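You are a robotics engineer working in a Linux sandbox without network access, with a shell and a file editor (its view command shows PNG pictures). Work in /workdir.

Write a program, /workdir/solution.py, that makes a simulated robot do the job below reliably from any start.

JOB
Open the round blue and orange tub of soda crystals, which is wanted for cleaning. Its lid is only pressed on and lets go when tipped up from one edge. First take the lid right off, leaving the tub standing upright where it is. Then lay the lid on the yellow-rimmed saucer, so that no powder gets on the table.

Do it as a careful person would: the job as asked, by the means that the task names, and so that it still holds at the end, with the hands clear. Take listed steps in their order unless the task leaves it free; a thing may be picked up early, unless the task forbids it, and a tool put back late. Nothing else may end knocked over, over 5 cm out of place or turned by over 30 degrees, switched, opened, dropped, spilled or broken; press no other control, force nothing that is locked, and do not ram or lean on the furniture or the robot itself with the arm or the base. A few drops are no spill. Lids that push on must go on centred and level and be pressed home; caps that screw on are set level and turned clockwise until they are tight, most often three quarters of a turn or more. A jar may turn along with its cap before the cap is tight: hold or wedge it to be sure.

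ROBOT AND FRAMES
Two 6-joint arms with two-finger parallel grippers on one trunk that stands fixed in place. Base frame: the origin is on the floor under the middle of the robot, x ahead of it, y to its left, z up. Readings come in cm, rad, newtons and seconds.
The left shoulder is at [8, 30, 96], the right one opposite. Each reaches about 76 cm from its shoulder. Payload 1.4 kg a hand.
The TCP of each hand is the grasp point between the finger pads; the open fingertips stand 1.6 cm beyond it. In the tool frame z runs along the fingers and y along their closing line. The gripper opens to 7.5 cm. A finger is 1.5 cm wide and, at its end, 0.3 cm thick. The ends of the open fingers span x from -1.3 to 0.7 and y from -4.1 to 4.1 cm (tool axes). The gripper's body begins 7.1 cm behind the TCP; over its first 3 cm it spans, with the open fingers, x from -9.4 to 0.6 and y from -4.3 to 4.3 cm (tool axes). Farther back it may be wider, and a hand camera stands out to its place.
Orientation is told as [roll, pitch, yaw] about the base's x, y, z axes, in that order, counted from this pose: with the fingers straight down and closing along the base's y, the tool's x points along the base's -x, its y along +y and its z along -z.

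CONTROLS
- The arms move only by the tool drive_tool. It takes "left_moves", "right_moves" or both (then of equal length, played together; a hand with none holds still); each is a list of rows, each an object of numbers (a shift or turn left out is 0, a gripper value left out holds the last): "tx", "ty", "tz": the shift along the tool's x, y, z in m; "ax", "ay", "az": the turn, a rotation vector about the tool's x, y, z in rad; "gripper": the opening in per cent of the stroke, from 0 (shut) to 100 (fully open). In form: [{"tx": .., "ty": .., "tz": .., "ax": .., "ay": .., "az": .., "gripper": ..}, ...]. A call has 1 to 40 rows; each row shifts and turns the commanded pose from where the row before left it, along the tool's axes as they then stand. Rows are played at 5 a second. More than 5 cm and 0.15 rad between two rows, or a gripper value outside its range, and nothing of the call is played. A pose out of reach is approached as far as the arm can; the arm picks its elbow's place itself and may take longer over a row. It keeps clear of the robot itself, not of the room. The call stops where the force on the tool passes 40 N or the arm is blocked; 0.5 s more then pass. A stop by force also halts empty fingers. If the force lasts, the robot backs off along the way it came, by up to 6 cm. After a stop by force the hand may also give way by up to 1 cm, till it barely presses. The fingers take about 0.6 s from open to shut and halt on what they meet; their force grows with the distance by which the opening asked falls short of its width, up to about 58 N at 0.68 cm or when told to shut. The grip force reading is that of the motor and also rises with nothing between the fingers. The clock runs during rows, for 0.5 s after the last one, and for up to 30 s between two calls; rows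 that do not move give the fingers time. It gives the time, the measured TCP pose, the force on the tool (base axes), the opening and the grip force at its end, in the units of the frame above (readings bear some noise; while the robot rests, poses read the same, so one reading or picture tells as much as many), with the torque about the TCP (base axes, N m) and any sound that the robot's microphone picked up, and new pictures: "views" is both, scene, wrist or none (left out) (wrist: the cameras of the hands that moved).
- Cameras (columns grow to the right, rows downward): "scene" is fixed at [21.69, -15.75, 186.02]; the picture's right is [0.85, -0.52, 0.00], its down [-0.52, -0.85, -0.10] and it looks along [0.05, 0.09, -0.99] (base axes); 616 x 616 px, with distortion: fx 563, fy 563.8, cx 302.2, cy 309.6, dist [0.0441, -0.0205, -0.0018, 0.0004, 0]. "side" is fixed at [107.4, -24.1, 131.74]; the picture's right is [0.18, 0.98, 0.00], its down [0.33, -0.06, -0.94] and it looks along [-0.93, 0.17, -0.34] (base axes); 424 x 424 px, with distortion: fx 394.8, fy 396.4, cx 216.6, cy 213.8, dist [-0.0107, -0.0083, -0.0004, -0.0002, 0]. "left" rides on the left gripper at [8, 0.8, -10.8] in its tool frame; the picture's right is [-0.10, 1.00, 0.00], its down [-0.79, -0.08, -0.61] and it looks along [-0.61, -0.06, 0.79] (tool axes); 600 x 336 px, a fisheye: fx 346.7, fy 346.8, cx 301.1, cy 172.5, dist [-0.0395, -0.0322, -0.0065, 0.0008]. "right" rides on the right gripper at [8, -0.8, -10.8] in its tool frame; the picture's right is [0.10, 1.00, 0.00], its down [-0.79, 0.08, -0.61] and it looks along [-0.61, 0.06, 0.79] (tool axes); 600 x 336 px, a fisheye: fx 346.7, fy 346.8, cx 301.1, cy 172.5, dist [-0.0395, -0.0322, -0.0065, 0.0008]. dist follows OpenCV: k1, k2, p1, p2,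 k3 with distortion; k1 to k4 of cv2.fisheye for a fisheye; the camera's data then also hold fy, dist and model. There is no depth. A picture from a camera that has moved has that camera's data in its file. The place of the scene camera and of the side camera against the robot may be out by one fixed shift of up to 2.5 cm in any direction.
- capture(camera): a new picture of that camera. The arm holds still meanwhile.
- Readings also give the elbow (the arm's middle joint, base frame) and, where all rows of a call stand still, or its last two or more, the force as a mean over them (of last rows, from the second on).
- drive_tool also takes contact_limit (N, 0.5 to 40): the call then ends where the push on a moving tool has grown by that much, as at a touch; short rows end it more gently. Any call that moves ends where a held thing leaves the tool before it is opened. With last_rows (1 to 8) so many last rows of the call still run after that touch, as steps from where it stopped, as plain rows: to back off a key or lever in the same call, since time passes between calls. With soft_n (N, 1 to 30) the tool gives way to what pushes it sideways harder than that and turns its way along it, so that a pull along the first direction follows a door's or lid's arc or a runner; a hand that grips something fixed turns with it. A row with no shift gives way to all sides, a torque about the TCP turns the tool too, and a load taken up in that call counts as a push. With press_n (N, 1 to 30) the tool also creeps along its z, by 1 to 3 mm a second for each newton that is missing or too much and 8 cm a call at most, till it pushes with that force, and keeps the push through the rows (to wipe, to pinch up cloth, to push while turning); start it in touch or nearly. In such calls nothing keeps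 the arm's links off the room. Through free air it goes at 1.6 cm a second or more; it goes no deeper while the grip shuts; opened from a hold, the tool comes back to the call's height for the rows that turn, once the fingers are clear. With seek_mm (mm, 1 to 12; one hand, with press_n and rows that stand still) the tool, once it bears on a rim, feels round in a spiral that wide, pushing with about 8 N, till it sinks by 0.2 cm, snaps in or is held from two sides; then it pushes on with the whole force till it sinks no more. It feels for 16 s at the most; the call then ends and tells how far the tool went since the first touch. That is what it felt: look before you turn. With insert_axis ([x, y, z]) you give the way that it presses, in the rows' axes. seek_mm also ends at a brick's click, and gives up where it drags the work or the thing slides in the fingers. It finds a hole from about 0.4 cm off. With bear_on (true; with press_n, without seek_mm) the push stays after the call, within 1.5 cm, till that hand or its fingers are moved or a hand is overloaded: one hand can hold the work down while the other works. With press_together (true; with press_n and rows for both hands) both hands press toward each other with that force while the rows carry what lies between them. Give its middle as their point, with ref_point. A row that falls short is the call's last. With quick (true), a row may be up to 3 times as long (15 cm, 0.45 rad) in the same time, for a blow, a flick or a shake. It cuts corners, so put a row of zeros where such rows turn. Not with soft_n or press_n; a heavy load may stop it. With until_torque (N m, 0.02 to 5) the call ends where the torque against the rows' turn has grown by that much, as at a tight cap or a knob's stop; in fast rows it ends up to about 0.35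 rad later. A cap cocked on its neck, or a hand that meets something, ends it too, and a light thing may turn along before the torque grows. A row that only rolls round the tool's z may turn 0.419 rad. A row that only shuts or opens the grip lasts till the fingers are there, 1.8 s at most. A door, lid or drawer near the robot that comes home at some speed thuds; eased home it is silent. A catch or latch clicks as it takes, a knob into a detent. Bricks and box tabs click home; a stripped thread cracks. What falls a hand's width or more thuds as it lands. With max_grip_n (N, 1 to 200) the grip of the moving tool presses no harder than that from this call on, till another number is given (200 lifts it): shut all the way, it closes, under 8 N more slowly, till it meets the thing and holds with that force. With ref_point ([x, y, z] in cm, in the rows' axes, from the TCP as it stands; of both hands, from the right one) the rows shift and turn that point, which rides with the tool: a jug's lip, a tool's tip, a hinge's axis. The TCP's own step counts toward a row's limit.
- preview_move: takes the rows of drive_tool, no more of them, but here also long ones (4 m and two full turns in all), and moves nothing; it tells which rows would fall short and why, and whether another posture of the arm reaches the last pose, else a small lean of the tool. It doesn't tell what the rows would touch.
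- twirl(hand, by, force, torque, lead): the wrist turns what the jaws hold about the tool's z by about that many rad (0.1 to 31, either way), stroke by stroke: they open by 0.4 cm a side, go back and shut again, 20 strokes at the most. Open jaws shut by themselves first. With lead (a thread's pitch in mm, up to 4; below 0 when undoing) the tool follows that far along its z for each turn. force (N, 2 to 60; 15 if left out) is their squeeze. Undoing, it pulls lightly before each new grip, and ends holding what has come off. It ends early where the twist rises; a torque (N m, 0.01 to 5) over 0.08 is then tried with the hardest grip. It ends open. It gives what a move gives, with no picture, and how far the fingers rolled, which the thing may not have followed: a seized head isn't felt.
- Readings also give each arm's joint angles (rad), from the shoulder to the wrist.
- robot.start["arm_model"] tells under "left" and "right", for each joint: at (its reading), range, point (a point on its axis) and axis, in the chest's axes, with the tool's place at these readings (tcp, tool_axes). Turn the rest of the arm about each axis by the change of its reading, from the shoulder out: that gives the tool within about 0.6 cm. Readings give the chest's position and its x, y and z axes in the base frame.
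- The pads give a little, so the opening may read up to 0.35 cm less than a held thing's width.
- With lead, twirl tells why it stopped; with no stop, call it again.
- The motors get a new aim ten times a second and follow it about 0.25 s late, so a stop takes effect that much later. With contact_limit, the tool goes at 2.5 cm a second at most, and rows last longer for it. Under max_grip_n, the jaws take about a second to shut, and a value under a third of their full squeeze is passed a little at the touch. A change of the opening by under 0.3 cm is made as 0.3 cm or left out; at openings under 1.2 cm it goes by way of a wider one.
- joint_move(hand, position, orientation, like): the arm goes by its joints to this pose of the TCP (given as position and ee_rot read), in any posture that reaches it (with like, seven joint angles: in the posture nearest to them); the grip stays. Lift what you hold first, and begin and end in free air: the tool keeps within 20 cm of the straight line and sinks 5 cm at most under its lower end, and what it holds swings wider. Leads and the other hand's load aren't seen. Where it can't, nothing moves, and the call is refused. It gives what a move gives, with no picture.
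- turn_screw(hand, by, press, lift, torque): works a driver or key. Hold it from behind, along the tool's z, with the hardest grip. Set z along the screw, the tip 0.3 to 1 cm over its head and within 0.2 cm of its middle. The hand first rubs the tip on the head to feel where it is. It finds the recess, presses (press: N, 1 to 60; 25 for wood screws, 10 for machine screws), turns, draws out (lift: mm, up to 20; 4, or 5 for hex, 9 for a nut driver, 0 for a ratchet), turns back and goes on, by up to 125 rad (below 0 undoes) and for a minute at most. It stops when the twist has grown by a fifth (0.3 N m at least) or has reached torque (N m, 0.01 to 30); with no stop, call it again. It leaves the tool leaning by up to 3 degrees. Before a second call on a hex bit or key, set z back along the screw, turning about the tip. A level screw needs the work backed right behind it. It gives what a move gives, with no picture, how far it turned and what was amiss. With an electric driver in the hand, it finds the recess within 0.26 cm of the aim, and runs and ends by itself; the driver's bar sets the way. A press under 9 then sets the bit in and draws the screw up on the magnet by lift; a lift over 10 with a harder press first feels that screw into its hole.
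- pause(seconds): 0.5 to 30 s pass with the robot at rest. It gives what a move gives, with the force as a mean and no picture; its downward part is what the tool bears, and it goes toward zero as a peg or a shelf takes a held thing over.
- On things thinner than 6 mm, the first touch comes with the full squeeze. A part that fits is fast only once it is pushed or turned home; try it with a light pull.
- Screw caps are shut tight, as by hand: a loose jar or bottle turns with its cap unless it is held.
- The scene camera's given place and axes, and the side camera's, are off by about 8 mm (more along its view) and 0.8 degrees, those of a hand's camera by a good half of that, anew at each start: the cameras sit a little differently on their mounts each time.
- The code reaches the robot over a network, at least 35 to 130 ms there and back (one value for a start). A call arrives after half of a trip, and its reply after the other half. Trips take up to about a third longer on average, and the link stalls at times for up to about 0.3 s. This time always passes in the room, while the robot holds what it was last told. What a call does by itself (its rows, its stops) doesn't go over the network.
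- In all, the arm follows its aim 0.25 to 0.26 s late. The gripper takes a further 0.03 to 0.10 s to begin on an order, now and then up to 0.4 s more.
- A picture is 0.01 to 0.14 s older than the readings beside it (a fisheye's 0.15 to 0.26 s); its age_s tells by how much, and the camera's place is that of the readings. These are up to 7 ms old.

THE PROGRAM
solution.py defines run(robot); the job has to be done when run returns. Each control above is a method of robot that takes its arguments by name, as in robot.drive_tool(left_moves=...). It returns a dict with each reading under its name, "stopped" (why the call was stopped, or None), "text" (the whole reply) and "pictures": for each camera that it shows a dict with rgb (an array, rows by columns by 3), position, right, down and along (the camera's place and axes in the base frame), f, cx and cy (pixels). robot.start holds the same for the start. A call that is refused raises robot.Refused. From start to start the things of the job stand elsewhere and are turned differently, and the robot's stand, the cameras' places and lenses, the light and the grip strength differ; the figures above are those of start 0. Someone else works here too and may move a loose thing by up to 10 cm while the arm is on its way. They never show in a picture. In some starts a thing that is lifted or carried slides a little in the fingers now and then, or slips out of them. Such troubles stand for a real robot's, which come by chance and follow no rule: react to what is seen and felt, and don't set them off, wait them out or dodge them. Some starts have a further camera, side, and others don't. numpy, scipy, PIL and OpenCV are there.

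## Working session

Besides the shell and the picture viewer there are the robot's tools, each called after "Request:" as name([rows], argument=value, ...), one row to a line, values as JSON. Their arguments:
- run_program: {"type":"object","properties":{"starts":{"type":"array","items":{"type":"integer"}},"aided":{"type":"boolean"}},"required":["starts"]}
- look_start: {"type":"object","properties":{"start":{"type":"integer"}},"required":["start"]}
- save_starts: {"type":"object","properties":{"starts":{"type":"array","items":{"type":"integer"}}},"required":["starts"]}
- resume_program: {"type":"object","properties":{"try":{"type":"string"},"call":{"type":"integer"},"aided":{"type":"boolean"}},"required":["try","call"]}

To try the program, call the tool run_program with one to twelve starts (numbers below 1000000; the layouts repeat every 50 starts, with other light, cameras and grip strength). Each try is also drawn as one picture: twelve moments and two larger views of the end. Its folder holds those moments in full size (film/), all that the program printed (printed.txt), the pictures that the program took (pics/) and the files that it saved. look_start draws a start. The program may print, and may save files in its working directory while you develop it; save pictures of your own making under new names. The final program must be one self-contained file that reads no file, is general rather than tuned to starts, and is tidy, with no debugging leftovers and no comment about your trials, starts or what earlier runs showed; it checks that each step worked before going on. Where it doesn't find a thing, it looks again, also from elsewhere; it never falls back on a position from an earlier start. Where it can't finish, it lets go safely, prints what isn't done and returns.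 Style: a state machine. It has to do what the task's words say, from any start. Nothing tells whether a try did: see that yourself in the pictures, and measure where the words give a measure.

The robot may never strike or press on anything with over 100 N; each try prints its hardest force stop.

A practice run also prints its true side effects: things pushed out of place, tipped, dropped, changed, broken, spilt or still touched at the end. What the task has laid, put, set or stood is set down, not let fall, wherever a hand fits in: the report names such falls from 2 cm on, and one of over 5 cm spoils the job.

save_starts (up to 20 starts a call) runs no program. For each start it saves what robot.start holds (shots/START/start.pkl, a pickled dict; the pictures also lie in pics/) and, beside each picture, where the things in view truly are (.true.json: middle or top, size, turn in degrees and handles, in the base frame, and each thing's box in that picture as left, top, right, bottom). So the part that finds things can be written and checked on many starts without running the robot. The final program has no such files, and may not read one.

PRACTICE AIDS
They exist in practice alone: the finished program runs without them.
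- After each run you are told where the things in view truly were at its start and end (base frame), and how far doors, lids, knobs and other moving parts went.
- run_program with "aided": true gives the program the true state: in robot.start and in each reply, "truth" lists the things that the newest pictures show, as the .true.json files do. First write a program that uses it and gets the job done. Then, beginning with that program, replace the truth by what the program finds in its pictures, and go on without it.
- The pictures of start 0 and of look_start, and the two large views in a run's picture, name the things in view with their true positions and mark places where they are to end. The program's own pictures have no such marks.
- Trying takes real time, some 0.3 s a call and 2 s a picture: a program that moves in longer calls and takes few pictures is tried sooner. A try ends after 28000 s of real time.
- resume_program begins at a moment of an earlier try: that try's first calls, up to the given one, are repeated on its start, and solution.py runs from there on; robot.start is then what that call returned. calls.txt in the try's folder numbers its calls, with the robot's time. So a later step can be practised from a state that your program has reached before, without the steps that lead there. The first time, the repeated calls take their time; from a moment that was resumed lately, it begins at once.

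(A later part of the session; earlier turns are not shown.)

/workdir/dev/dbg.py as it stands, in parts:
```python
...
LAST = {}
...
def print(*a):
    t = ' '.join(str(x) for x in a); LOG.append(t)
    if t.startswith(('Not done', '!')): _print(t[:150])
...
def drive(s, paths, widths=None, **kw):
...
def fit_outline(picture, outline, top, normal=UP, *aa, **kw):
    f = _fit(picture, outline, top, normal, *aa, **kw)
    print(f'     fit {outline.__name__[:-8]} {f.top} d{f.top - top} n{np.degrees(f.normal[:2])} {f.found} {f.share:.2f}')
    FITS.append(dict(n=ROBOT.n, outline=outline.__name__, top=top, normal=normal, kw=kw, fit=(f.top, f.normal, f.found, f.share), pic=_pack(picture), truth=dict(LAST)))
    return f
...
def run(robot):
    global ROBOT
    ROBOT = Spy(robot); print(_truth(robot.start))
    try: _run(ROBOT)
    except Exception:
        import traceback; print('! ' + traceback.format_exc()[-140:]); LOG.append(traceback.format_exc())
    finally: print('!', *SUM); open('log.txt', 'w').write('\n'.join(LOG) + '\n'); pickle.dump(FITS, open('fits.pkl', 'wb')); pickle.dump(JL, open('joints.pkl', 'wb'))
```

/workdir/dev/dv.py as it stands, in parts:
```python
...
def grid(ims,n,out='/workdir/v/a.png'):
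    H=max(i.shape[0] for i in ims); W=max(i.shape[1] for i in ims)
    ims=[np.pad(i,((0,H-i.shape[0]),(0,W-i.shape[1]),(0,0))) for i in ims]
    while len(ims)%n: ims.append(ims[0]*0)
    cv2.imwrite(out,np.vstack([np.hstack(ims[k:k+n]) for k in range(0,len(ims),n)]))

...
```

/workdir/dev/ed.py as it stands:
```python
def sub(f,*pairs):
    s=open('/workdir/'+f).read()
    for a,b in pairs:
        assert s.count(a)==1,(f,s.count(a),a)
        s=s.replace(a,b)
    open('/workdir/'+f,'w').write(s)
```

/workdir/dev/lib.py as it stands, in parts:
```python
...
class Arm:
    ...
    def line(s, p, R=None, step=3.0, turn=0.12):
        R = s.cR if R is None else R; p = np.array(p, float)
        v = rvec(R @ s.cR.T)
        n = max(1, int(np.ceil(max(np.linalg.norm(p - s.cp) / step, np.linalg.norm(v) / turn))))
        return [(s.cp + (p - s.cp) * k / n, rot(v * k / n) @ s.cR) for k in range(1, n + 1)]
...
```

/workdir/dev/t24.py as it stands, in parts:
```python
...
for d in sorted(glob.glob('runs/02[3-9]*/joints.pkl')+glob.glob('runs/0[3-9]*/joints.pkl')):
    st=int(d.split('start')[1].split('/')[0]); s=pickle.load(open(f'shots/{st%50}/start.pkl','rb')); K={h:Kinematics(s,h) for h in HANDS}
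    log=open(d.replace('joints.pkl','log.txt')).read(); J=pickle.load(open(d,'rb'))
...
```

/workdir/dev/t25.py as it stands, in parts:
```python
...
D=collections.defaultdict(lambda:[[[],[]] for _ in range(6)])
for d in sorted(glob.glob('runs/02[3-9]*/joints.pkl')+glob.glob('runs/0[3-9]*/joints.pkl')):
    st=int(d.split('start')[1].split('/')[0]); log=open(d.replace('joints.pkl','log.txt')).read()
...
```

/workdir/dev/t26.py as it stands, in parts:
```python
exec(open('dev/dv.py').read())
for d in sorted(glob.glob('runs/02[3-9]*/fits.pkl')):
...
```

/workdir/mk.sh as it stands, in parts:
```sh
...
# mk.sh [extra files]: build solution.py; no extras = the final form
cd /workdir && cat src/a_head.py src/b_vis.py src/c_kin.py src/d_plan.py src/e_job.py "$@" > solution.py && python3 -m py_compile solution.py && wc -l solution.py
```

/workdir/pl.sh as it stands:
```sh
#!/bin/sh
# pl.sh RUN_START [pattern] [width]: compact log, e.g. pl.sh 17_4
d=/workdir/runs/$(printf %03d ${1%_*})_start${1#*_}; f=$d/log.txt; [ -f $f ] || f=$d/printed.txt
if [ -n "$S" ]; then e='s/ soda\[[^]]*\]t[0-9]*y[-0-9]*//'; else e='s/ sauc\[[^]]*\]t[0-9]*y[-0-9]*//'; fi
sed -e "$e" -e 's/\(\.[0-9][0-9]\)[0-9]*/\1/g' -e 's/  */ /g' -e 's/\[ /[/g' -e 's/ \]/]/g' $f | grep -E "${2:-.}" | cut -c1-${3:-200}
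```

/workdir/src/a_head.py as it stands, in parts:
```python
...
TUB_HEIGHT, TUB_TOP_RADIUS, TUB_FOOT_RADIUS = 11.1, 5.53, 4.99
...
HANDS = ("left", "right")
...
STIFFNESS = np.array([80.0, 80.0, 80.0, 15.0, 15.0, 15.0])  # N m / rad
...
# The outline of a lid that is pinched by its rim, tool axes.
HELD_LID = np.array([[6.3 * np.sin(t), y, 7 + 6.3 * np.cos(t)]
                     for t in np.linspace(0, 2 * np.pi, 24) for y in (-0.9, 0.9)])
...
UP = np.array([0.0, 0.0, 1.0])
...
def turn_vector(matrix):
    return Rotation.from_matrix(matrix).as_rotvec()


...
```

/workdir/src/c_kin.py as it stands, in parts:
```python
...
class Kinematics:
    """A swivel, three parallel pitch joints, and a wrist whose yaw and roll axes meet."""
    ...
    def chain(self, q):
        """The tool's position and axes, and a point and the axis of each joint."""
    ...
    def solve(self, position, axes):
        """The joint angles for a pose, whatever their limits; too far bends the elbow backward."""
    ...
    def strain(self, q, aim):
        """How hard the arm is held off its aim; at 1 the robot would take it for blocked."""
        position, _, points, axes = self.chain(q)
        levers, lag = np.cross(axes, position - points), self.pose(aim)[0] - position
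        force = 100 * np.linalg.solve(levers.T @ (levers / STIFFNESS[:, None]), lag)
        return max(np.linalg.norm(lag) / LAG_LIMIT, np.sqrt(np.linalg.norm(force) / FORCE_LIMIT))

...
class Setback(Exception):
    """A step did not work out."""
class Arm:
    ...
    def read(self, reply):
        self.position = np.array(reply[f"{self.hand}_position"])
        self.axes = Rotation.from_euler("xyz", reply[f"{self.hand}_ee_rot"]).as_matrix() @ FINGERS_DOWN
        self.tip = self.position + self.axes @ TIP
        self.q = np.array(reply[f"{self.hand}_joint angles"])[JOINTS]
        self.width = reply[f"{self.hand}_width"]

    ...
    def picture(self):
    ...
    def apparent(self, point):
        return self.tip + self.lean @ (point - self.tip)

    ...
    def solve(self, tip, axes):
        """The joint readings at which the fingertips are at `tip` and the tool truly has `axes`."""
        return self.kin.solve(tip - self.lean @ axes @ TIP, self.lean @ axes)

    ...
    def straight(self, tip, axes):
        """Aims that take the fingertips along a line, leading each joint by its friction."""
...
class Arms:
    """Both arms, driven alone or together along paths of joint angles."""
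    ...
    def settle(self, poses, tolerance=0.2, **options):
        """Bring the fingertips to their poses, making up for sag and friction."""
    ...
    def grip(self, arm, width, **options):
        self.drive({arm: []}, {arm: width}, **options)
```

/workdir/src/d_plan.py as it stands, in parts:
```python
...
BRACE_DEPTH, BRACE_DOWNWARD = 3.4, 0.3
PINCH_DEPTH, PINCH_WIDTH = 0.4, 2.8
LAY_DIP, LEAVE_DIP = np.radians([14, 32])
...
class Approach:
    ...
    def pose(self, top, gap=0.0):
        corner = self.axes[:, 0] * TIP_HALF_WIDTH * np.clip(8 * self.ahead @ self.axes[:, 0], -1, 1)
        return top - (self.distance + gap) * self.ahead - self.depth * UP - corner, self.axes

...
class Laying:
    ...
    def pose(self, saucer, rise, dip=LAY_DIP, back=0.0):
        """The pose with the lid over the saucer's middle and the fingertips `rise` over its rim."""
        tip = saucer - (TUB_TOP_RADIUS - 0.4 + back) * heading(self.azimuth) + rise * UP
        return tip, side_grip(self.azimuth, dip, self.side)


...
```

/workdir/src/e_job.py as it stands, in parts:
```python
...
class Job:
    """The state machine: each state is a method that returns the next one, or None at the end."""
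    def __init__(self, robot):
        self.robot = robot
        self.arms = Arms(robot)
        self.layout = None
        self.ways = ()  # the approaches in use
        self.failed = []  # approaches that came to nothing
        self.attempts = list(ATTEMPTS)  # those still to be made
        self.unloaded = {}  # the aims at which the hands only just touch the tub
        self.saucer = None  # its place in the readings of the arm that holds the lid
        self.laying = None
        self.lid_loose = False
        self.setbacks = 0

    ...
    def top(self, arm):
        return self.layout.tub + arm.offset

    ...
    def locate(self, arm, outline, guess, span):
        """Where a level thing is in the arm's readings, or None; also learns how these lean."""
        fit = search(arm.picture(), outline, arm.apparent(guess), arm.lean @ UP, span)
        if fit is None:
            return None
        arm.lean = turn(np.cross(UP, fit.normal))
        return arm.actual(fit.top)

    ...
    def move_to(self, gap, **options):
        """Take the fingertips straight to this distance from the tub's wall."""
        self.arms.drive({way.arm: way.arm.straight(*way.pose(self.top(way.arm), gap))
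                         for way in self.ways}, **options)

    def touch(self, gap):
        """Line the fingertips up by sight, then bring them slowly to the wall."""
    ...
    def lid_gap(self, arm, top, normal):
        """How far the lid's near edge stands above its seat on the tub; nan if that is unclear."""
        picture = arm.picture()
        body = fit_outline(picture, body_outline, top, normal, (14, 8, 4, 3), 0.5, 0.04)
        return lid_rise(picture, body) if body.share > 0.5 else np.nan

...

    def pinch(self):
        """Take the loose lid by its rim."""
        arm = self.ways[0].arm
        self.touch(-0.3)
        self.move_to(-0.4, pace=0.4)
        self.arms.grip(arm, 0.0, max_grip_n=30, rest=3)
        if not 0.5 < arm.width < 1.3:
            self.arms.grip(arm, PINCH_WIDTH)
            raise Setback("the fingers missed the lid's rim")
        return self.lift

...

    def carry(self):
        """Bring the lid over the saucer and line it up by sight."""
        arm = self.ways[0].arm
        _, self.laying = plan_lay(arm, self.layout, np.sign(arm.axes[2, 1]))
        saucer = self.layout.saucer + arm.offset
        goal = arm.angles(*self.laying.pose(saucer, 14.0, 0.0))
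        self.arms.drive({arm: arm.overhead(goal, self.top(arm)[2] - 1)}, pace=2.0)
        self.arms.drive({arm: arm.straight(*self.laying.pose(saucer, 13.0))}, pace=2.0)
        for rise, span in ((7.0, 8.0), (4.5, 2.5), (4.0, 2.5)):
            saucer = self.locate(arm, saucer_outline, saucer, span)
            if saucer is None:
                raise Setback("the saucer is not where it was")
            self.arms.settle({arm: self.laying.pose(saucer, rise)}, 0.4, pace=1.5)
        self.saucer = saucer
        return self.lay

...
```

```bash
cd /workdir; ./pl.sh 35_2 'STOP|#[0-9]+ t|SQUEEZE|gap' 215 | sed 's/soda\[[^]]*\]t[0-9]*y[-0-9]*//' | grep -A5 SQUEEZE | cut -c1-150 | head -14; cat > dev/t27.py <<'EOF'
exec(open('dev/dv.py').read())
import re
for d in sorted(glob.glob(sys.argv[1]+'/joints.pkl')):
    st=int(d.split('start')[1].split('/')[0]); s=pickle.load(open(f'shots/{st%50}/start.pkl','rb')); K={h:Kinematics(s,h) for h in HANDS}
    log=open(d.replace('joints.pkl','log.txt')).read(); J=pickle.load(open(d,'rb'))
    stops={int(n):h for n,h in re.findall(r'#(\d+) STOP stopped in row \d+ \((\w+) hand\): the arm was blocked',log)}
    for j in J:
        k=K[j['hand']]; bl=stops.get(j['n'])==j['hand']
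        aim=(j['path'][-1] if len(j['path']) else j['aim0']) if bl else j['aim']; q=j['q0'] if bl else j['q']
        if bl or k.strain(q,aim)>0.85:
            pos,tool,pts,ax=k.chain(q); Jv=np.cross(ax,pos-pts).T; C=Jv@np.diag(1/STIFFNESS/100)@Jv.T; lag=k.pose(aim)[0]-pos
            print(d[5:-11],j['n'],j['hand'][0],'BLOCK' if bl else '',f"{k.strain(q,aim):.2f} lag {np.linalg.norm(lag):.1f}",np.linalg.solve(C,lag).round(),q,(aim-q))
EOF
python3 dev/t27.py 'runs/035*'
```

```text
 SQUEEZE 12.0 [(array([-2., -10., -2.]), 0.96), (array([-2., 12., -1.]), 0.71)]
 #28 STOP stopped in row 1 (left hand): the arm was blocked (hand on something outside); the commanded pose is now the measured one []
 #28 t41 | l [66.73 -18.61 100.27] e[-0.02 -0.02 0.02] w1.85 F[-8 8 1] m0.12  lid[67.9,-23.4,99.2]t0y-28
 #29 t42 | l [65.27 -16.3 100.01] e[-0.22 -0.66 -0.83] w1.85 F[6 -5 -1] m0.49 | r [63.69 -28.08 94.62] e[-0.18 0.59 -0.82] w7.51 F[8 -2 1] m0.31  lid[
 #30 t49 | l [35.04 30. 107.19] e[1.24 0.18 0.16] w1.85 F[2 -1 0] m0.18 | r [34.05 -30.13 107.18] e[0.25 -0.31 0.15] w7.51 F[4 -1 4] m0.18  lid[67.9,-
 #34 t58 | l [63.86 -13.92 112.29] e[-0.13 0.33 0.26] w7.51 F[-6 3 -1] m0.58 | r [60.22 -33.52 104.8] e[-0.39 0.19 0.03] w7.51 F[-6 4 -3] m0.35  lid[6
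--
 SQUEEZE 18.0 [(array([-0., -12., -1.]), 1.01), (array([-1., 13., -2.]), 0.75)]
 #57 t81 | l [66.62 -19.42 100.3] e[6.06 5.89 -2.78] w1.78 F[-9 16 -1] m0.03  lid[68.2,-23.4,99.2]t0y-27
 #59 STOP stopped in row 1 (left hand): the arm was blocked (hand on something outside); the commanded pose is now the measured one []
 #59 t83 | l [67.33 -18.71 100.65] e[0.07 0.09 -0.08] w3.96 F[-9 7 1] m0.04  lid[68.3,-23.6,99.4]t1y-27
 #60 t85 | l [65.61 -16.64 101.32] e[-0.37 -0.78 -0.03] w3.96 F[9 -6 -2] m0.40 | r [64.06 -28.11 94.09] e[-0.23 0.81 -0.91] w7.51 F[8 -2 1] m0.21  lid
 #61 t91 | l [34.97 29.96 106.76] e[1.15 0.14 -0.28] w3.96 F[3 0 3] m0.22 | r [33.98 -30.07 107.1] e[0.18 -0.25 0.07] w7.51 F[3 0 3] m0.18  lid[68.3,-
--
035_start2 27 l  0.96 lag 8.0 [-29.  14.  -3.] [ 0.61  1.38  0.6  -0.57  1.   -1.42] [ 0.08  0.01 -0.    0.04 -0.09  0.01]
035_start2 28 l BLOCK 0.91 lag 7.9 [-27.  12.  -1.] [ 0.61  1.38  0.6  -0.57  1.   -1.42] [ 0.08 -0.01 -0.01  0.01 -0.09  0.  ]
035_start2 56 l  1.01 lag 8.5 [-32.  16.  -3.] [ 0.6   1.44  0.49 -0.51  0.99 -1.41] [ 0.09  0.02 -0.01  0.04 -0.09  0.01]
035_start2 57 l  1.08 lag 8.9 [-36.  19.  -0.] [ 0.6   1.43  0.49 -0.5   1.   -1.41] [ 0.09 -0.01 -0.03 -0.02 -0.09  0.  ]
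035_start2 59 l BLOCK 1.08 lag 8.9 [-36.  19.  -0.] [ 0.6   1.43  0.49 -0.5   1.   -1.41] [ 0.09 -0.01 -0.03 -0.02 -0.09  0.  ]
035_start2 87 l  0.92 lag 4.3 [-25.  15.  -3.] [ 0.64  1.4   0.6  -0.61  1.21 -1.52] [ 0.04  0.01  0.02  0.   -0.05 -0.  ]
035_start2 88 l  1.16 lag 6.3 [-39.  26.  -0.] [ 0.64  1.4   0.61 -0.61  1.21 -1.53] [ 0.04 -0.04 -0.01 -0.06 -0.05 -0.01]
035_start2 90 l  0.96 lag 5.6 [-27.  17.  -0.] [ 0.64  1.39  0.6  -0.63  1.22 -1.54] [ 0.04 -0.03 -0.01 -0.04 -0.06 -0.  ]
035_start21 27 l  0.87 lag 9.2 [-25.   4.   0.] [ 0.36  1.33  0.69 -0.46  0.8  -1.42] [ 0.1   0.    0.01  0.   -0.11  0.01]
035_start21 28 l  0.92 lag 9.4 [-29.   6.   2.] [ 0.36  1.33  0.68 -0.46  0.81 -1.43] [ 0.1  -0.02  0.   -0.02 -0.11  0.01]
035_start21 30 l  0.97 lag 9.4 [-32.   8.   2.] [ 0.37  1.33  0.68 -0.46  0.81 -1.43] [ 0.1  -0.02  0.01 -0.03 -0.12  0.01]
035_start21 32 l  1.00 lag 9.1 [-34.   9.   2.] [ 0.37  1.35  0.66 -0.41  0.81 -1.42] [ 0.1  -0.01  0.04 -0.05 -0.12  0.01]
035_start3 26 l  0.96 lag 7.2 [-30.  13.   2.] [ 0.58  1.37  0.51 -0.22  1.15 -1.28] [ 0.07  0.02 -0.02 -0.01 -0.1   0.01]
035_start3 27 l  1.16 lag 7.5 [-42.  21.   4.] [ 0.58  1.37  0.5  -0.22  1.16 -1.29] [ 0.07 -0.   -0.03 -0.03 -0.1   0.01]
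035_start3 29 l  1.18 lag 7.8 [-43.  22.   4.] [ 0.57  1.37  0.52 -0.24  1.16 -1.29] [ 0.07  0.   -0.04 -0.02 -0.1   0.  ]
035_start3 31 l  1.17 lag 7.7 [-43.  22.   4.] [ 0.58  1.37  0.52 -0.24  1.16 -1.29] [ 0.07  0.   -0.04 -0.02 -0.1   0.  ]
035_start3 33 l  0.98 lag 7.0 [-31.  13.   3.] [ 0.58  1.38  0.49 -0.18  1.16 -1.29] [ 0.07  0.01  0.   -0.04 -0.1   0.01]
```

```bash
cd /workdir; cat > dev/t28.py <<'EOF'
exec(open('dev/dv.py').read())
import re
rows=[]
for d in sorted(glob.glob('runs/02[0-9]*/joints.pkl')+glob.glob('runs/0[3-9]*/joints.pkl')):
    st=int(d.split('start')[1].split('/')[0]); s=pickle.load(open(f'shots/{st%50}/start.pkl','rb')); K={h:Kinematics(s,h) for h in HANDS}
    log=open(d.replace('joints.pkl','log.txt')).read(); J=pickle.load(open(d,'rb'))
    stops={int(n):h for n,h in re.findall(r'#(\d+) STOP stopped in row \d+ \((\w+) hand\): the arm was blocked',log)}
    for j in J:
        k=K[j['hand']]; bl=j['n'] in stops
        if bl and stops[j['n']]!=j['hand']: continue
        aim=(j['path'][-1] if len(j['path']) else j['aim0']) if bl else j['aim']; q=j['q0'] if bl else j['q']
        (p,R),(p2,R2)=k.pose(aim),k.pose(q)
        lag=p-p2; L=np.linalg.norm(lag)
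        if L<5 and not bl: continue
        pos,tool,pts,ax=k.chain(q); Jv=np.cross(ax,pos-pts).T; Jw=ax.T
        C=Jv@np.diag(1/STIFFNESS/100)@Jv.T; dd=lag/L
        J6=np.vstack([Jv,Jw]); rv=turn_vector(R@R2.T)
        W=np.linalg.solve(J6.T,100*STIFFNESS*(aim-q))
        Fl=np.linalg.lstsq(Jv.T,100*STIFFNESS*(aim-q),rcond=None)[0]
        f=dict(lag=L,Cinv=np.linalg.norm(np.linalg.solve(C,lag)),dCd=L/(dd@C@dd),W=np.linalg.norm(W[:3]),Fl=np.linalg.norm(Fl),rot=np.linalg.norm(rv),q2=q[2],q4=q[4],Fr=np.linalg.norm(j['F']),rest=np.linalg.norm(lag-C@Fl),dq=np.abs(aim-q).max(),w=np.linalg.norm((aim-q)[3:]))
        rows.append((bl,f"{d[5:-11]} #{j['n']}{j['hand'][0]}",f))
fmt=lambda r:r[1]+' '+' '.join(f'{k}={v:.2f}' for k,v in r[2].items())
ok=[r for r in rows if not r[0]]
for r in rows:
    if r[0]: print('B',fmt(r))
for key in ok[0][2]:
    if key[0]!='q': print(key.ljust(4),fmt(max(ok,key=lambda r:r[2][key])))
EOF
python3 dev/t28.py
```

```text
B 020_start14 #188l lag=12.84 Cinv=19.70 dCd=19.39 W=55.67 Fl=22.11 rot=0.29 q2=0.71 q4=0.40 Fr=0.57 rest=2.12 dq=0.17 w=0.09
B 020_start23 #67l lag=15.62 Cinv=36.16 dCd=18.32 W=27.54 Fl=22.59 rot=0.46 q2=1.74 q4=0.63 Fr=2.36 rest=3.69 dq=0.18 w=0.20
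B 024_start29 #84l lag=13.58 Cinv=18.16 dCd=14.95 W=22.91 Fl=21.24 rot=0.36 q2=1.16 q4=0.47 Fr=4.77 rest=1.95 dq=0.14 w=0.16
B 024_start29 #127l lag=13.63 Cinv=17.84 dCd=15.04 W=26.07 Fl=22.29 rot=0.31 q2=1.07 q4=0.48 Fr=5.11 rest=2.31 dq=0.11 w=0.13
B 024_start29 #152l lag=10.64 Cinv=12.95 dCd=12.17 W=19.04 Fl=17.02 rot=0.20 q2=0.95 q4=0.50 Fr=3.29 rest=2.10 dq=0.10 w=0.06
B 025_start29 #34l lag=13.99 Cinv=19.75 dCd=19.68 W=32.94 Fl=29.82 rot=0.29 q2=1.16 q4=0.95 Fr=7.56 rest=1.86 dq=0.19 w=0.11
B 025_start29 #67l lag=12.05 Cinv=19.68 dCd=16.22 W=25.88 Fl=16.96 rot=0.28 q2=0.82 q4=0.40 Fr=6.98 rest=1.08 dq=0.15 w=0.13
B 025_start6 #20l lag=13.43 Cinv=21.13 dCd=20.33 W=24.15 Fl=25.43 rot=0.36 q2=0.94 q4=1.00 Fr=2.34 rest=1.84 dq=0.22 w=0.22
B 025_start6 #46r lag=13.09 Cinv=23.65 dCd=15.56 W=50.74 Fl=33.00 rot=0.28 q2=0.89 q4=0.74 Fr=1.00 rest=2.05 dq=0.15 w=0.13
B 025_start6 #99l lag=10.16 Cinv=15.85 dCd=15.37 W=21.34 Fl=18.34 rot=0.27 q2=0.77 q4=0.99 Fr=1.75 rest=1.33 dq=0.16 w=0.16
B 026_start2 #19l lag=8.90 Cinv=64.83 dCd=9.48 W=15.71 Fl=9.95 rot=0.19 q2=0.49 q4=1.04 Fr=14.14 rest=0.61 dq=0.10 w=0.10
B 026_start2 #44l lag=9.08 Cinv=48.59 dCd=9.44 W=28.59 Fl=11.61 rot=0.19 q2=0.45 q4=1.02 Fr=15.81 rest=0.78 dq=0.10 w=0.10
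B 026_start2 #92l lag=7.84 Cinv=54.95 dCd=8.37 W=33.98 Fl=29.94 rot=0.16 q2=0.70 q4=1.19 Fr=12.91 rest=0.68 dq=0.09 w=0.08
B 026_start21 #27l lag=11.85 Cinv=48.67 dCd=13.50 W=52.52 Fl=22.34 rot=0.27 q2=0.68 q4=0.82 Fr=3.99 rest=1.48 dq=0.15 w=0.15
B 026_start6 #24r lag=13.13 Cinv=34.86 dCd=15.81 W=25.84 Fl=20.43 rot=0.31 q2=0.94 q4=0.76 Fr=2.76 rest=1.68 dq=0.16 w=0.16
B 035_start2 #28l lag=7.92 Cinv=29.17 dCd=8.52 W=18.56 Fl=12.88 rot=0.17 q2=0.60 q4=1.00 Fr=11.50 rest=0.75 dq=0.09 w=0.09
B 035_start2 #59l lag=8.94 Cinv=40.79 dCd=9.21 W=65.37 Fl=22.00 rot=0.19 q2=0.49 q4=1.00 Fr=11.87 rest=0.88 dq=0.09 w=0.09
lag  026_start6 #23r lag=13.14 Cinv=34.46 dCd=15.78 W=27.11 Fl=21.49 rot=0.31 q2=0.94 q4=0.76 Fr=20.39 rest=1.70 dq=0.16 w=0.16
Cinv 035_start3 #29l lag=7.76 Cinv=48.40 dCd=7.93 W=92.01 Fl=40.18 rot=0.18 q2=0.52 q4=1.16 Fr=8.44 rest=1.90 dq=0.10 w=0.10
dCd  025_start0 #27l lag=10.10 Cinv=26.28 dCd=22.78 W=23.87 Fl=26.38 rot=0.40 q2=2.52 q4=0.67 Fr=25.37 rest=1.81 dq=0.26 w=0.26
W    026_start21 #60r lag=7.23 Cinv=10.35 dCd=10.34 W=128.05 Fl=16.04 rot=0.18 q2=0.56 q4=0.82 Fr=16.88 rest=2.89 dq=0.10 w=0.11
Fl   026_start21 #114l lag=6.40 Cinv=12.44 dCd=7.19 W=61.89 Fl=46.57 rot=0.13 q2=0.84 q4=0.96 Fr=9.07 rest=1.57 dq=0.07 w=0.06
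rot  025_start0 #27l lag=10.10 Cinv=26.28 dCd=22.78 W=23.87 Fl=26.38 rot=0.40 q2=2.52 q4=0.67 Fr=25.37 rest=1.81 dq=0.26 w=0.26
Fr   025_start0 #26l lag=10.03 Cinv=25.16 dCd=22.65 W=24.93 Fl=27.07 rot=0.39 q2=2.53 q4=0.66 Fr=27.03 rest=1.77 dq=0.25 w=0.26
rest 020_start14 #85l lag=5.38 Cinv=10.24 dCd=6.65 W=20.53 Fl=10.50 rot=0.07 q2=1.49 q4=0.45 Fr=11.60 rest=3.09 dq=0.09 w=0.06
dq   025_start0 #29l lag=9.97 Cinv=26.11 dCd=22.58 W=23.13 Fl=26.17 rot=0.40 q2=2.52 q4=0.67 Fr=26.63 rest=1.77 dq=0.26 w=0.26
w    025_start0 #29l lag=9.97 Cinv=26.11 dCd=22.58 W=23.13 Fl=26.17 rot=0.40 q2=2.52 q4=0.67 Fr=26.63 rest=1.77 dq=0.26 w=0.26
```

```bash
cd /workdir; for r in 027 028 030 031; do echo == $r; cut -c1-700 runs/${r}_start2/printed.txt | head -12; done; grep -n "#2[78]\b" runs/035_start2/calls.txt | head -3; sed -n 27,30p runs/035_start2/calls.txt | cut -c1-300
```

```text
== 027
same f 10.0 stopped in row 1 (left hand): the arm was blocked (hand on something outsid lag 6.7 dq [ 0.07  0.    0.01  0.03 -0.08  0.01] q2 0.49 F [10.  1.  2.] T [0.09, 0.18, -0.07] Fr [ 4. -8.  3.] tip [ 67.19 -19.17  99.95]
nowrist f 12.0 stopped in row 1 (left hand): the arm was blocked (hand on something outsid lag 6.8 dq [ 0.07  0.01 -0.02  0.02 -0.06  0.  ] q2 0.53 F [11.  3. -0.] T [0.1, 0.07, -0.14] Fr [  2. -10.   2.] tip [ 67.27 -19.19 100.1 ]
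lowswivel f 11.0 stopped in row 1 (left hand): the arm was blocked (hand on something outsid lag 5.0 dq [ 0.05 -0.01  0.01  0.   -0.08  0.  ] q2 0.55 F [ 8.  2. -0.] T [0.09, 0.15, 0.03] Fr [-1. -9.  2.] tip [ 67.41 -18.98 100.06]
climit f 8.0 stopped in row 1 (left hand): the arm was blocked (hand on something outsid lag 4.9 dq [ 0.05 -0.   -0.    0.02 -0.05  0.  ] q2 0.57 F [10. -1. -1.] T [0.08, 0.16, -0.01] Fr [-1. -7.  1.] tip [ 67.44 -18.9  100.06]
quick f 12.0 stopped in row 1 (left hand): the arm was blocked (hand on something outsid lag 7.8 dq [ 0.08  0.01 -0.02  0.03 -0.09  0.01] q2 0.61 F [-4. 13.  1.] T [0.05, -0.07, 0.0] Fr [-9. -8.  1.] tip [ 67.23 -19.01 100.08]
== 028
   8.0 lag 6.0 dq [ 0.06  0.01  0.    0.01 -0.07  0.  ] q2 0.49 F [-8. 13.  1.] T [-0.05, -0.08, -0.1] Fr [ 1. -9.  4.] tip [ 67.2  -19.11  99.79]
soft f 12.0 stopped in row 1 (left hand): the arm was blocked (hand on something outsid
    ['time_s: 30.4', 'left_position: [67.01, -17.27, 99.97]']
   8.0 lag 5.8 dq [ 0.06 -0.02  0.03 -0.   -0.06  0.  ] q2 0.48 F [11.  0. -0.] T [0.1, 0.24, 0.05] Fr [ 8. -9.  4.] tip [ 67.34 -19.16 100.09]
torque f 10.0 stopped in row 1 (left hand): the arm was blocked (hand on something outsid
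    ['time_s: 33.6', 'left_position: [67.02, -17.22, 99.88]']
   8.0 lag 5.6 dq [ 0.06 -0.1   0.19 -0.1  -0.07  0.01] q2 0.36 F [-20.  23.   4.] T [0.04, 0.2, 0.05] Fr [  9. -10.   6.] tip [ 67.64 -19.48  99.49]
   12.0 lag 8.4 dq [ 0.09 -0.13  0.24 -0.13 -0.1   0.01] q2 0.30 F [-5. 16.  2.] T [0.06, 0.21, 0.0] Fr [  5. -14.   6.] tip [ 67.49 -19.77  98.92]
press f 14.0 stopped in row 1 (left hand): the arm was blocked (hand on something outsid
    ['time_s: 38.6', 'left_position: [67.35, -17.54, 99.85]']
   8.0 lag 5.5 dq [ 0.06 -0.03  0.05 -0.01 -0.06  0.  ] q2 0.37 F [0. 8. 0.] T [0.12, 0.14, -0.08] Fr [ 1. -9.  1.] tip [ 67.66 -19.55 100.17]
together f 12.0 stopped in row 1 (left hand): the arm was blocked (hand on something outsid
== 030
same 2.5/3 4.6/17 5.2/21 5.9/29 6.7/35 BLOCK 10.0 7.4/43 q2 0.5
nowrist 1.9/5 3.8/11 4.3/13 5.1/19 5.7/24 6.2/25 BLOCK 11.0 6.9/32 q2 0.52
lowswivel 1.5/9 3.2/23 3.6/36 4.2/40 4.5/40 5.1/55 BLOCK 11.0 5.6/65 q2 0.52
out 2.3/10 4.2/22 5.0/28 5.7/36 6.3/40 7.1/55 7.7/55 BLOCK 12.0 8.5/70 q2 0.55
in 2.1/23 4.1/42 4.9/56 5.6/70 BLOCK 9.0 6.4/87 q2 0.57
zerowrist 1.9/11 3.5/29 4.1/39 4.8/61 5.4/66 BLOCK 10.0 6.0/78 q2 0.61
up 2.2/32 BLOCK 6.0 4.6/78 q2 0.62
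== 031
hold 3.2/8[-4 7 0] 6.0/31[-2 9 1] 5.9/31[-2 9 0] 5.9/31[-1 9 0] 6.1/35[-5 12 1] 5.9/39[10 1 0] 6.1/40[9 2 0] 6.3/39[10 3 0] 6.4/37[5 5 0] 6.5/38[-2 11 1] 6.7/40[-1 9 1] 6.9/43[-1 10 1] 6.9/47[1 8 1] 7.0/50[0 8 2] 7.2/51[-4 12 1] BLOCK 10 7.4/53 stopped in row 4 ( 1.9
h: 7.51
right_grip_force: 0.0
right_joint angles: [-0.101, 1.0, 0.0, 0.572, 0.993, 0.834, -0.831]
right_elbow: [30.1, -32.49, 110.29]
left joints allow a turn about the tool's z of: [0.698, -0.349]
right joints allow a turn about the tool's z of: [0.175, -1.222]
chest position: [-0.0, -0.01, 96.0]
chest axes: [[1.0, 0.0, 0.0], [0.0, 1.0, 0.0], [0.0, 0.0, 1.0]]
stops so far: 1
stopped in row 4 (left hand): the arm was blocked (hand on something outside); the commanded pose is now the measured one
big 2.9/14[13 -4 -2] 5.7/36[5 5 1] 8.5/66[17 1 -1] BLOCK 15 10.8/108 stopped in row 1 ( 1.3
27 39.5 s drive_tool
28 40.9 s drive_tool
29 42.5 s drive_tool
30 48.9 s drive_tool
```

```bash
cd /workdir; cat > dev/t29.py <<'EOF'
exec(open('dev/dv.py').read())
import re
rows=[]
for d in sorted(glob.glob('runs/02[0-9]*/joints.pkl')+glob.glob('runs/0[3-9]*/joints.pkl')):
    st=int(d.split('start')[1].split('/')[0]); s=pickle.load(open(f'shots/{st%50}/start.pkl','rb')); K={h:Kinematics(s,h) for h in HANDS}
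    log=open(d.replace('joints.pkl','log.txt')).read(); J=pickle.load(open(d,'rb')); last={}
    stops={int(n):h for n,h in re.findall(r'#(\d+) STOP stopped in row \d+ \((\w+) hand\): the arm was blocked',log)}
    for j in J:
        k=K[j['hand']]; bl=j['n'] in stops; F0=last.get(j['hand'],np.zeros(3)); last[j['hand']]=np.array(j['F'])
        if bl and stops[j['n']]!=j['hand']: continue
        aim=(j['path'][-1] if len(j['path']) else j['aim0']) if bl else j['aim']; q=j['q0'] if bl else j['q']
        (p,R),(p2,R2)=k.pose(aim),k.pose(q); lag=p-p2; L=np.linalg.norm(lag); F=F0 if bl else np.array(j['F'])
        if L<5 and not bl: continue
        pos,tool,pts,ax=k.chain(q); Jv=np.cross(ax,pos-pts).T; C=Jv@np.diag(1/STIFFNESS/100)@Jv.T; dd=lag/L
        rows.append((bl,st,L,np.linalg.norm(F),-F@dd,L/(dd@C@dd),np.linalg.norm(np.linalg.solve(C,lag)),abs((R2.T@lag)[2]),np.linalg.norm(turn_vector(R@R2.T))*50))
R=np.array(rows,float); ims=[]
for c,name in ((3,'|F|'),(4,'F.d'),(5,'dCd'),(6,'Cinv/2'),(7,'lagz*2'),(8,'rot*50')):
    im=np.full((420,520,3),255,np.uint8)
    for t in range(0,36,5): cv2.line(im,(t*15,0),(t*15,420),(220,220,220)); cv2.putText(im,str(t),(t*15,415),0,0.4,0)
    for t in range(4,17,2): cv2.line(im,(0,420-(t-3)*30),(520,420-(t-3)*30),(220,220,220)); cv2.putText(im,str(t),(0,420-(t-3)*30),0,0.4,0)
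    for r in R[np.argsort(R[:,0])]:
        x=r[c]*{6:.5,7:2}.get(c,1); u=(int(x*15),int(420-(r[2]-3)*30))
        if r[0]: cv2.putText(im,str(int(r[1])),(u[0]-5,u[1]+4),0,0.45,(0,0,255),2)
        else: cv2.circle(im,u,2,{2:(255,0,255),21:(0,160,0),3:(255,128,0)}.get(r[1],(90,90,90)),-1)
    cv2.putText(im,name,(20,20),0,0.6,0); ims.append(im)
grid(ims,3)
EOF
python3 dev/t29.py
```

```text
(no output)
```

View /workdir/v/a.png

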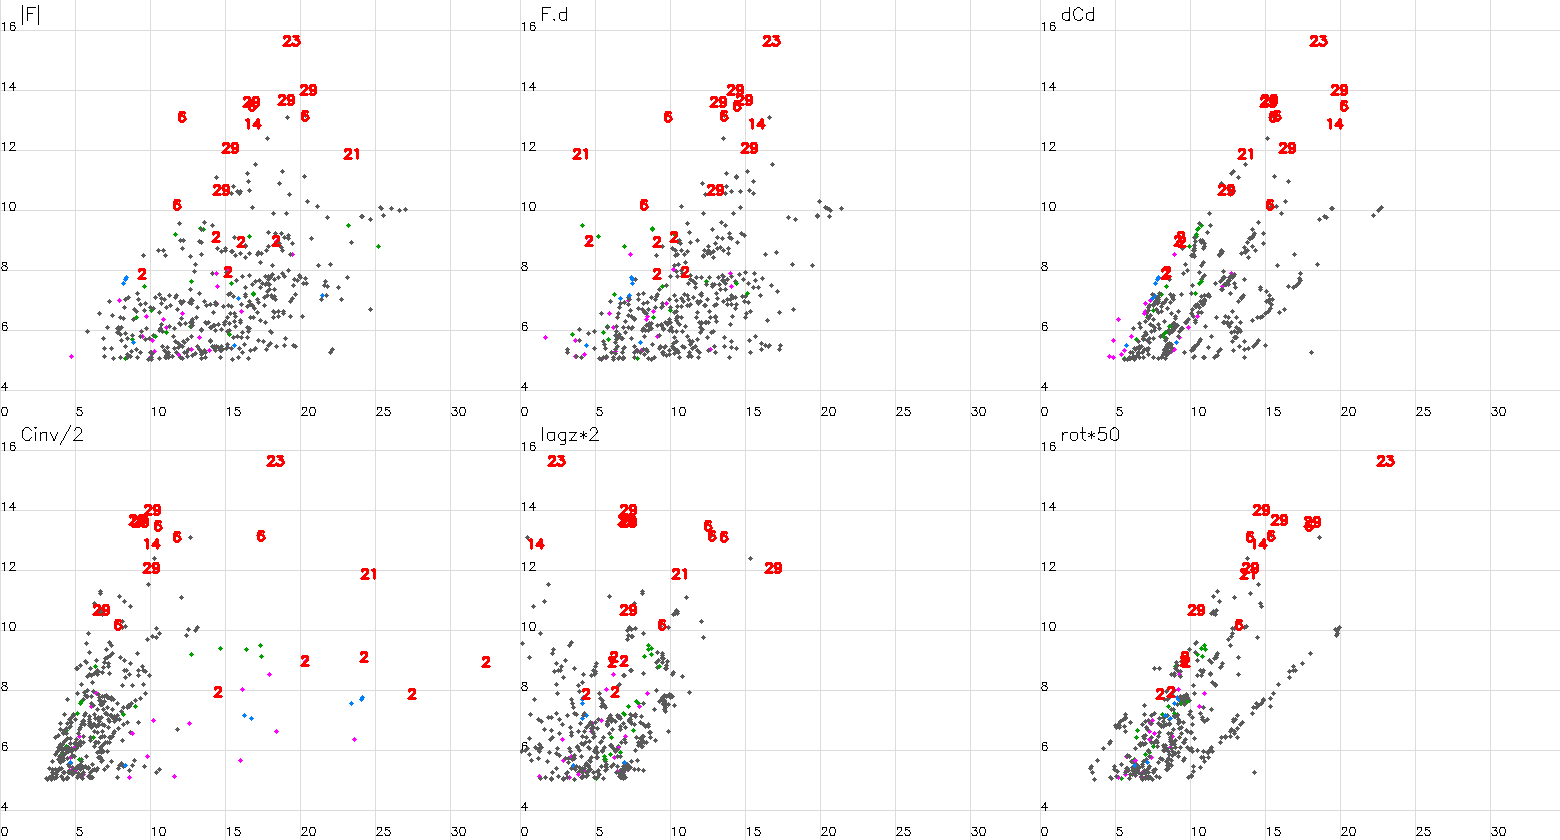

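```bash
cd /workdir
cat > /tmp/p.py <<'EOF'
exec(open('/workdir/dev/ed.py').read())
s=open('/workdir/src/e_job.py').read()
def between(a,b): return s[s.index(a):s.index(b)]
sub('src/e_job.py',
(between("    def pinch(self)","    def carry("),'''    def take_rim(self, arm):
        self.arms.grip(arm, 0.0, max_grip_n=GRIP, rest=2)
        if not 0.5 < arm.width < 1.4:
            self.arms.grip(arm, PINCH_WIDTH)
            raise Setback("the fingers missed the lid's rim")

    def pinch(self):
        """Take the loose lid by the little that it stands out."""
        self.touch(-0.3)
        self.move_to(-0.4, pace=0.4)
        self.take_rim(self.ways[0].arm)
        return self.draw

    def draw(self):
        """Raise the lid, seeing to it that the tub stays behind, and draw it over the tub's rim."""
        way = self.ways[0]
        arm, self.seat = way.arm, way.arm.tip
        tub = fit_outline(arm.picture(), tub_outline, arm.apparent(self.top(arm)), arm.lean @ UP)
        for rise in (1.4, 1.8, 2.2):
            self.arms.drive({arm: arm.straight(self.seat + rise * UP, way.axes)}, pace=0.5)
            if arm.tip[2] > self.seat[2] + 1.1 and self.lid_gap(arm, tub.top, tub.normal) > 0.5:
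                back = self.seat - OVERHANG * way.ahead
                self.arms.drive({arm: arm.straight(back + rise * UP, way.axes)}, pace=0.7)
                self.arms.settle({arm: (back + 0.4 * UP, way.axes)}, 0.3, pace=0.5)
                self.arms.grip(arm, PINCH_WIDTH)
                return self.regrip
        self.arms.drive({arm: arm.straight(self.seat, way.axes)}, pace=0.5)
        self.arms.grip(arm, PINCH_WIDTH)
        self.lid_loose = False
        raise Setback("the lid does not come off")

    def regrip(self):
        """Take the lid again, now with the fingers well over and under it."""
        way = self.ways[0]
        arm = way.arm
        for back in (OVERHANG - 0.3, 0.2):
            self.arms.settle({arm: (self.seat - back * way.ahead - 0.2 * UP, way.axes)}, 0.3, pace=0.7)
        self.take_rim(arm)
        arm.holds_lid = True
        self.arms.drive({arm: arm.straight(arm.tip + 4 * UP, way.axes)}, pace=0.8)
        return self.carry

'''),
("        self.laying = None\n","        self.laying = None\n        self.seat = None  # where the fingertips first took the lid\n"),
("((7.0, 8.0), (4.5, 2.5), (4.0, 2.5))","((7.0, 8.0), (4.0, 2.5))"),
)
sub('src/d_plan.py',("PINCH_DEPTH, PINCH_WIDTH = 0.4, 2.8","PINCH_DEPTH, PINCH_WIDTH, OVERHANG, GRIP = 0.4, 3.0, 2.8, 30"),
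("(TUB_TOP_RADIUS - 0.4 + back)","(TUB_TOP_RADIUS - OVERHANG + back)"))
sub('src/a_head.py',("7 + 6.3 * np.cos(t)","4.5 + 6.3 * np.cos(t)"))
EOF
python3 /tmp/p.py; cat > dev/x7.py <<'EOF'
def carry(s):
    arm = s.ways[0].arm; p0 = arm.tip; R = s.ways[0].axes; o = []
    def rel():
        L = LAST['lid']; v = (np.array(L['centre']) - arm.tip) @ R
        return f"{s.robot.last['time_s']:.1f}:{v.round(1)}t{L['tilt']}y{L['yaw']:.0f}w{arm.width:.2f}".replace('  ', ' ')
    arm.picture(); print('REL', rel())
    for k in range(24):
        goal = p0 + UP * (0 if k < 6 else (k % 2) * 2.5) 
        s.arms.drive({arm: arm.straight(goal, R) if k >= 6 else []}, pace=2, rest=1); print('REL', rel())
    s.locate(arm, lid_outline, arm.tip + 3 * R[:, 2] + 0.4 * UP, 2.0)
    return None
Job.carry = carry
Job.recover = lambda s: None
EOF
./mk.sh dev/dbg.py dev/x7.py
```

```text
1203 solution.py
```

Request:
run_program(starts=[8,11,1], aided=true)

```text
start 8: the program ran to its end; ended at 112 s after 84 calls; force stops 0; side effects: tub with lid/cap is still touched; picture: runs/036_start8/film.png
truly, at the start (base frame, cm): soda crystals tub middle [52.5, -17.9, 94.0], turned -50.0 degrees; lid middle [52.5, -17.9, 99.2], turned -50.0 degrees; saucer middle [38.8, 21.9, 89.5], turned -80.0 degrees; monitor power button middle [40.8, -76.6, 103.6], slid to -0.0 (shut 0.0, open 0.2); round stool seat middle [9.0, -51.0, 64.3], turned to -0.0 degrees (shut -1350.0, open 4050.0)
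truly, at the end (base frame, cm): soda crystals tub middle [53.7, -18.4, 94.0], turned -50.0 degrees; lid middle [50.6, -18.1, 105.7], turned -54.0 degrees; saucer middle [38.8, 21.9, 89.5], turned -80.0 degrees; ramekin middle [65.0, -32.8, 90.9], turned -90.0 degrees
truly, parts that move: monitor power button slides from 0 (shut) to 2 (open) mm: -0 at the start, -0 to -0 on the way, -0 at the end; round stool seat turns from -1350 (shut) to 4050 (open) degrees: -0 at the start, -0 to -0 on the way, -0 at the end
! Q11+

start 11: the program ran to its end; ended at 123 s after 85 calls; force stops 0; side effects: tub with lid/cap is still touched; picture: runs/036_start11/film.png
truly, at the start (base frame, cm): soda crystals tub middle [64.7, -3.2, 94.0], turned 8.0 degrees; lid middle [64.7, -3.2, 99.2], turned 8.0 degrees; saucer middle [60.7, 25.0, 89.5], turned -3.0 degrees; monitor power button middle [40.8, -76.6, 103.6], slid to -0.0 (shut 0.0, open 0.2); round stool seat middle [9.0, -51.0, 64.3], turned to -0.0 degrees (shut -1350.0, open 4050.0)
truly, at the end (base frame, cm): soda crystals tub middle [65.2, -3.7, 94.0], turned 7.0 degrees; lid middle [64.3, -1.5, 104.5], turned 3.0 degrees; saucer middle [60.7, 25.0, 89.5], turned -3.0 degrees; ramekin middle [65.0, -28.0, 90.9], turned -90.0 degrees
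truly, parts that move: monitor power button slides from 0 (shut) to 2 (open) mm: -0 at the start, -0 to -0 on the way, -0 at the end; round stool seat turns from -1350 (shut) to 4050 (open) degrees: -0 at the start, -0 to -0 on the way, -0 at the end
! Q12+

start 1: the program ran to its end; ended at 116 s after 85 calls; force stops 0; side effects: tub with lid/cap is still touched; picture: runs/036_start1/film.png
truly, at the start (base frame, cm): soda crystals tub middle [47.8, -18.1, 94.0], turned 87.0 degrees; lid middle [47.8, -18.1, 99.2], turned 87.0 degrees; saucer middle [40.7, 16.2, 89.5], turned 47.0 degrees; ramekin middle [53.0, -42.0, 90.9], turned -90.0 degrees; monitor power button middle [40.8, -81.6, 103.6], slid to -0.0 (shut 0.0, open 0.2); round stool seat middle [9.0, -56.0, 64.3], turned to -0.0 degrees (shut -1350.0, open 4050.0)
truly, at the end (base frame, cm): soda crystals tub middle [48.0, -18.7, 94.0], turned 86.0 degrees; lid middle [47.3, -16.4, 104.9], turned 81.0 degrees; saucer middle [40.7, 16.2, 89.5], turned 47.0 degrees; ramekin middle [53.0, -42.0, 90.9], turned -90.0 degrees
truly, parts that move: monitor power button slides from 0 (shut) to 2 (open) mm: -0 at the start, -0 to -0 on the way, -0 at the end; round stool seat turns from -1350 (shut) to 4050 (open) degrees: -0 at the start, -0 to -0 on the way, -0 at the end
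! Q12+
```

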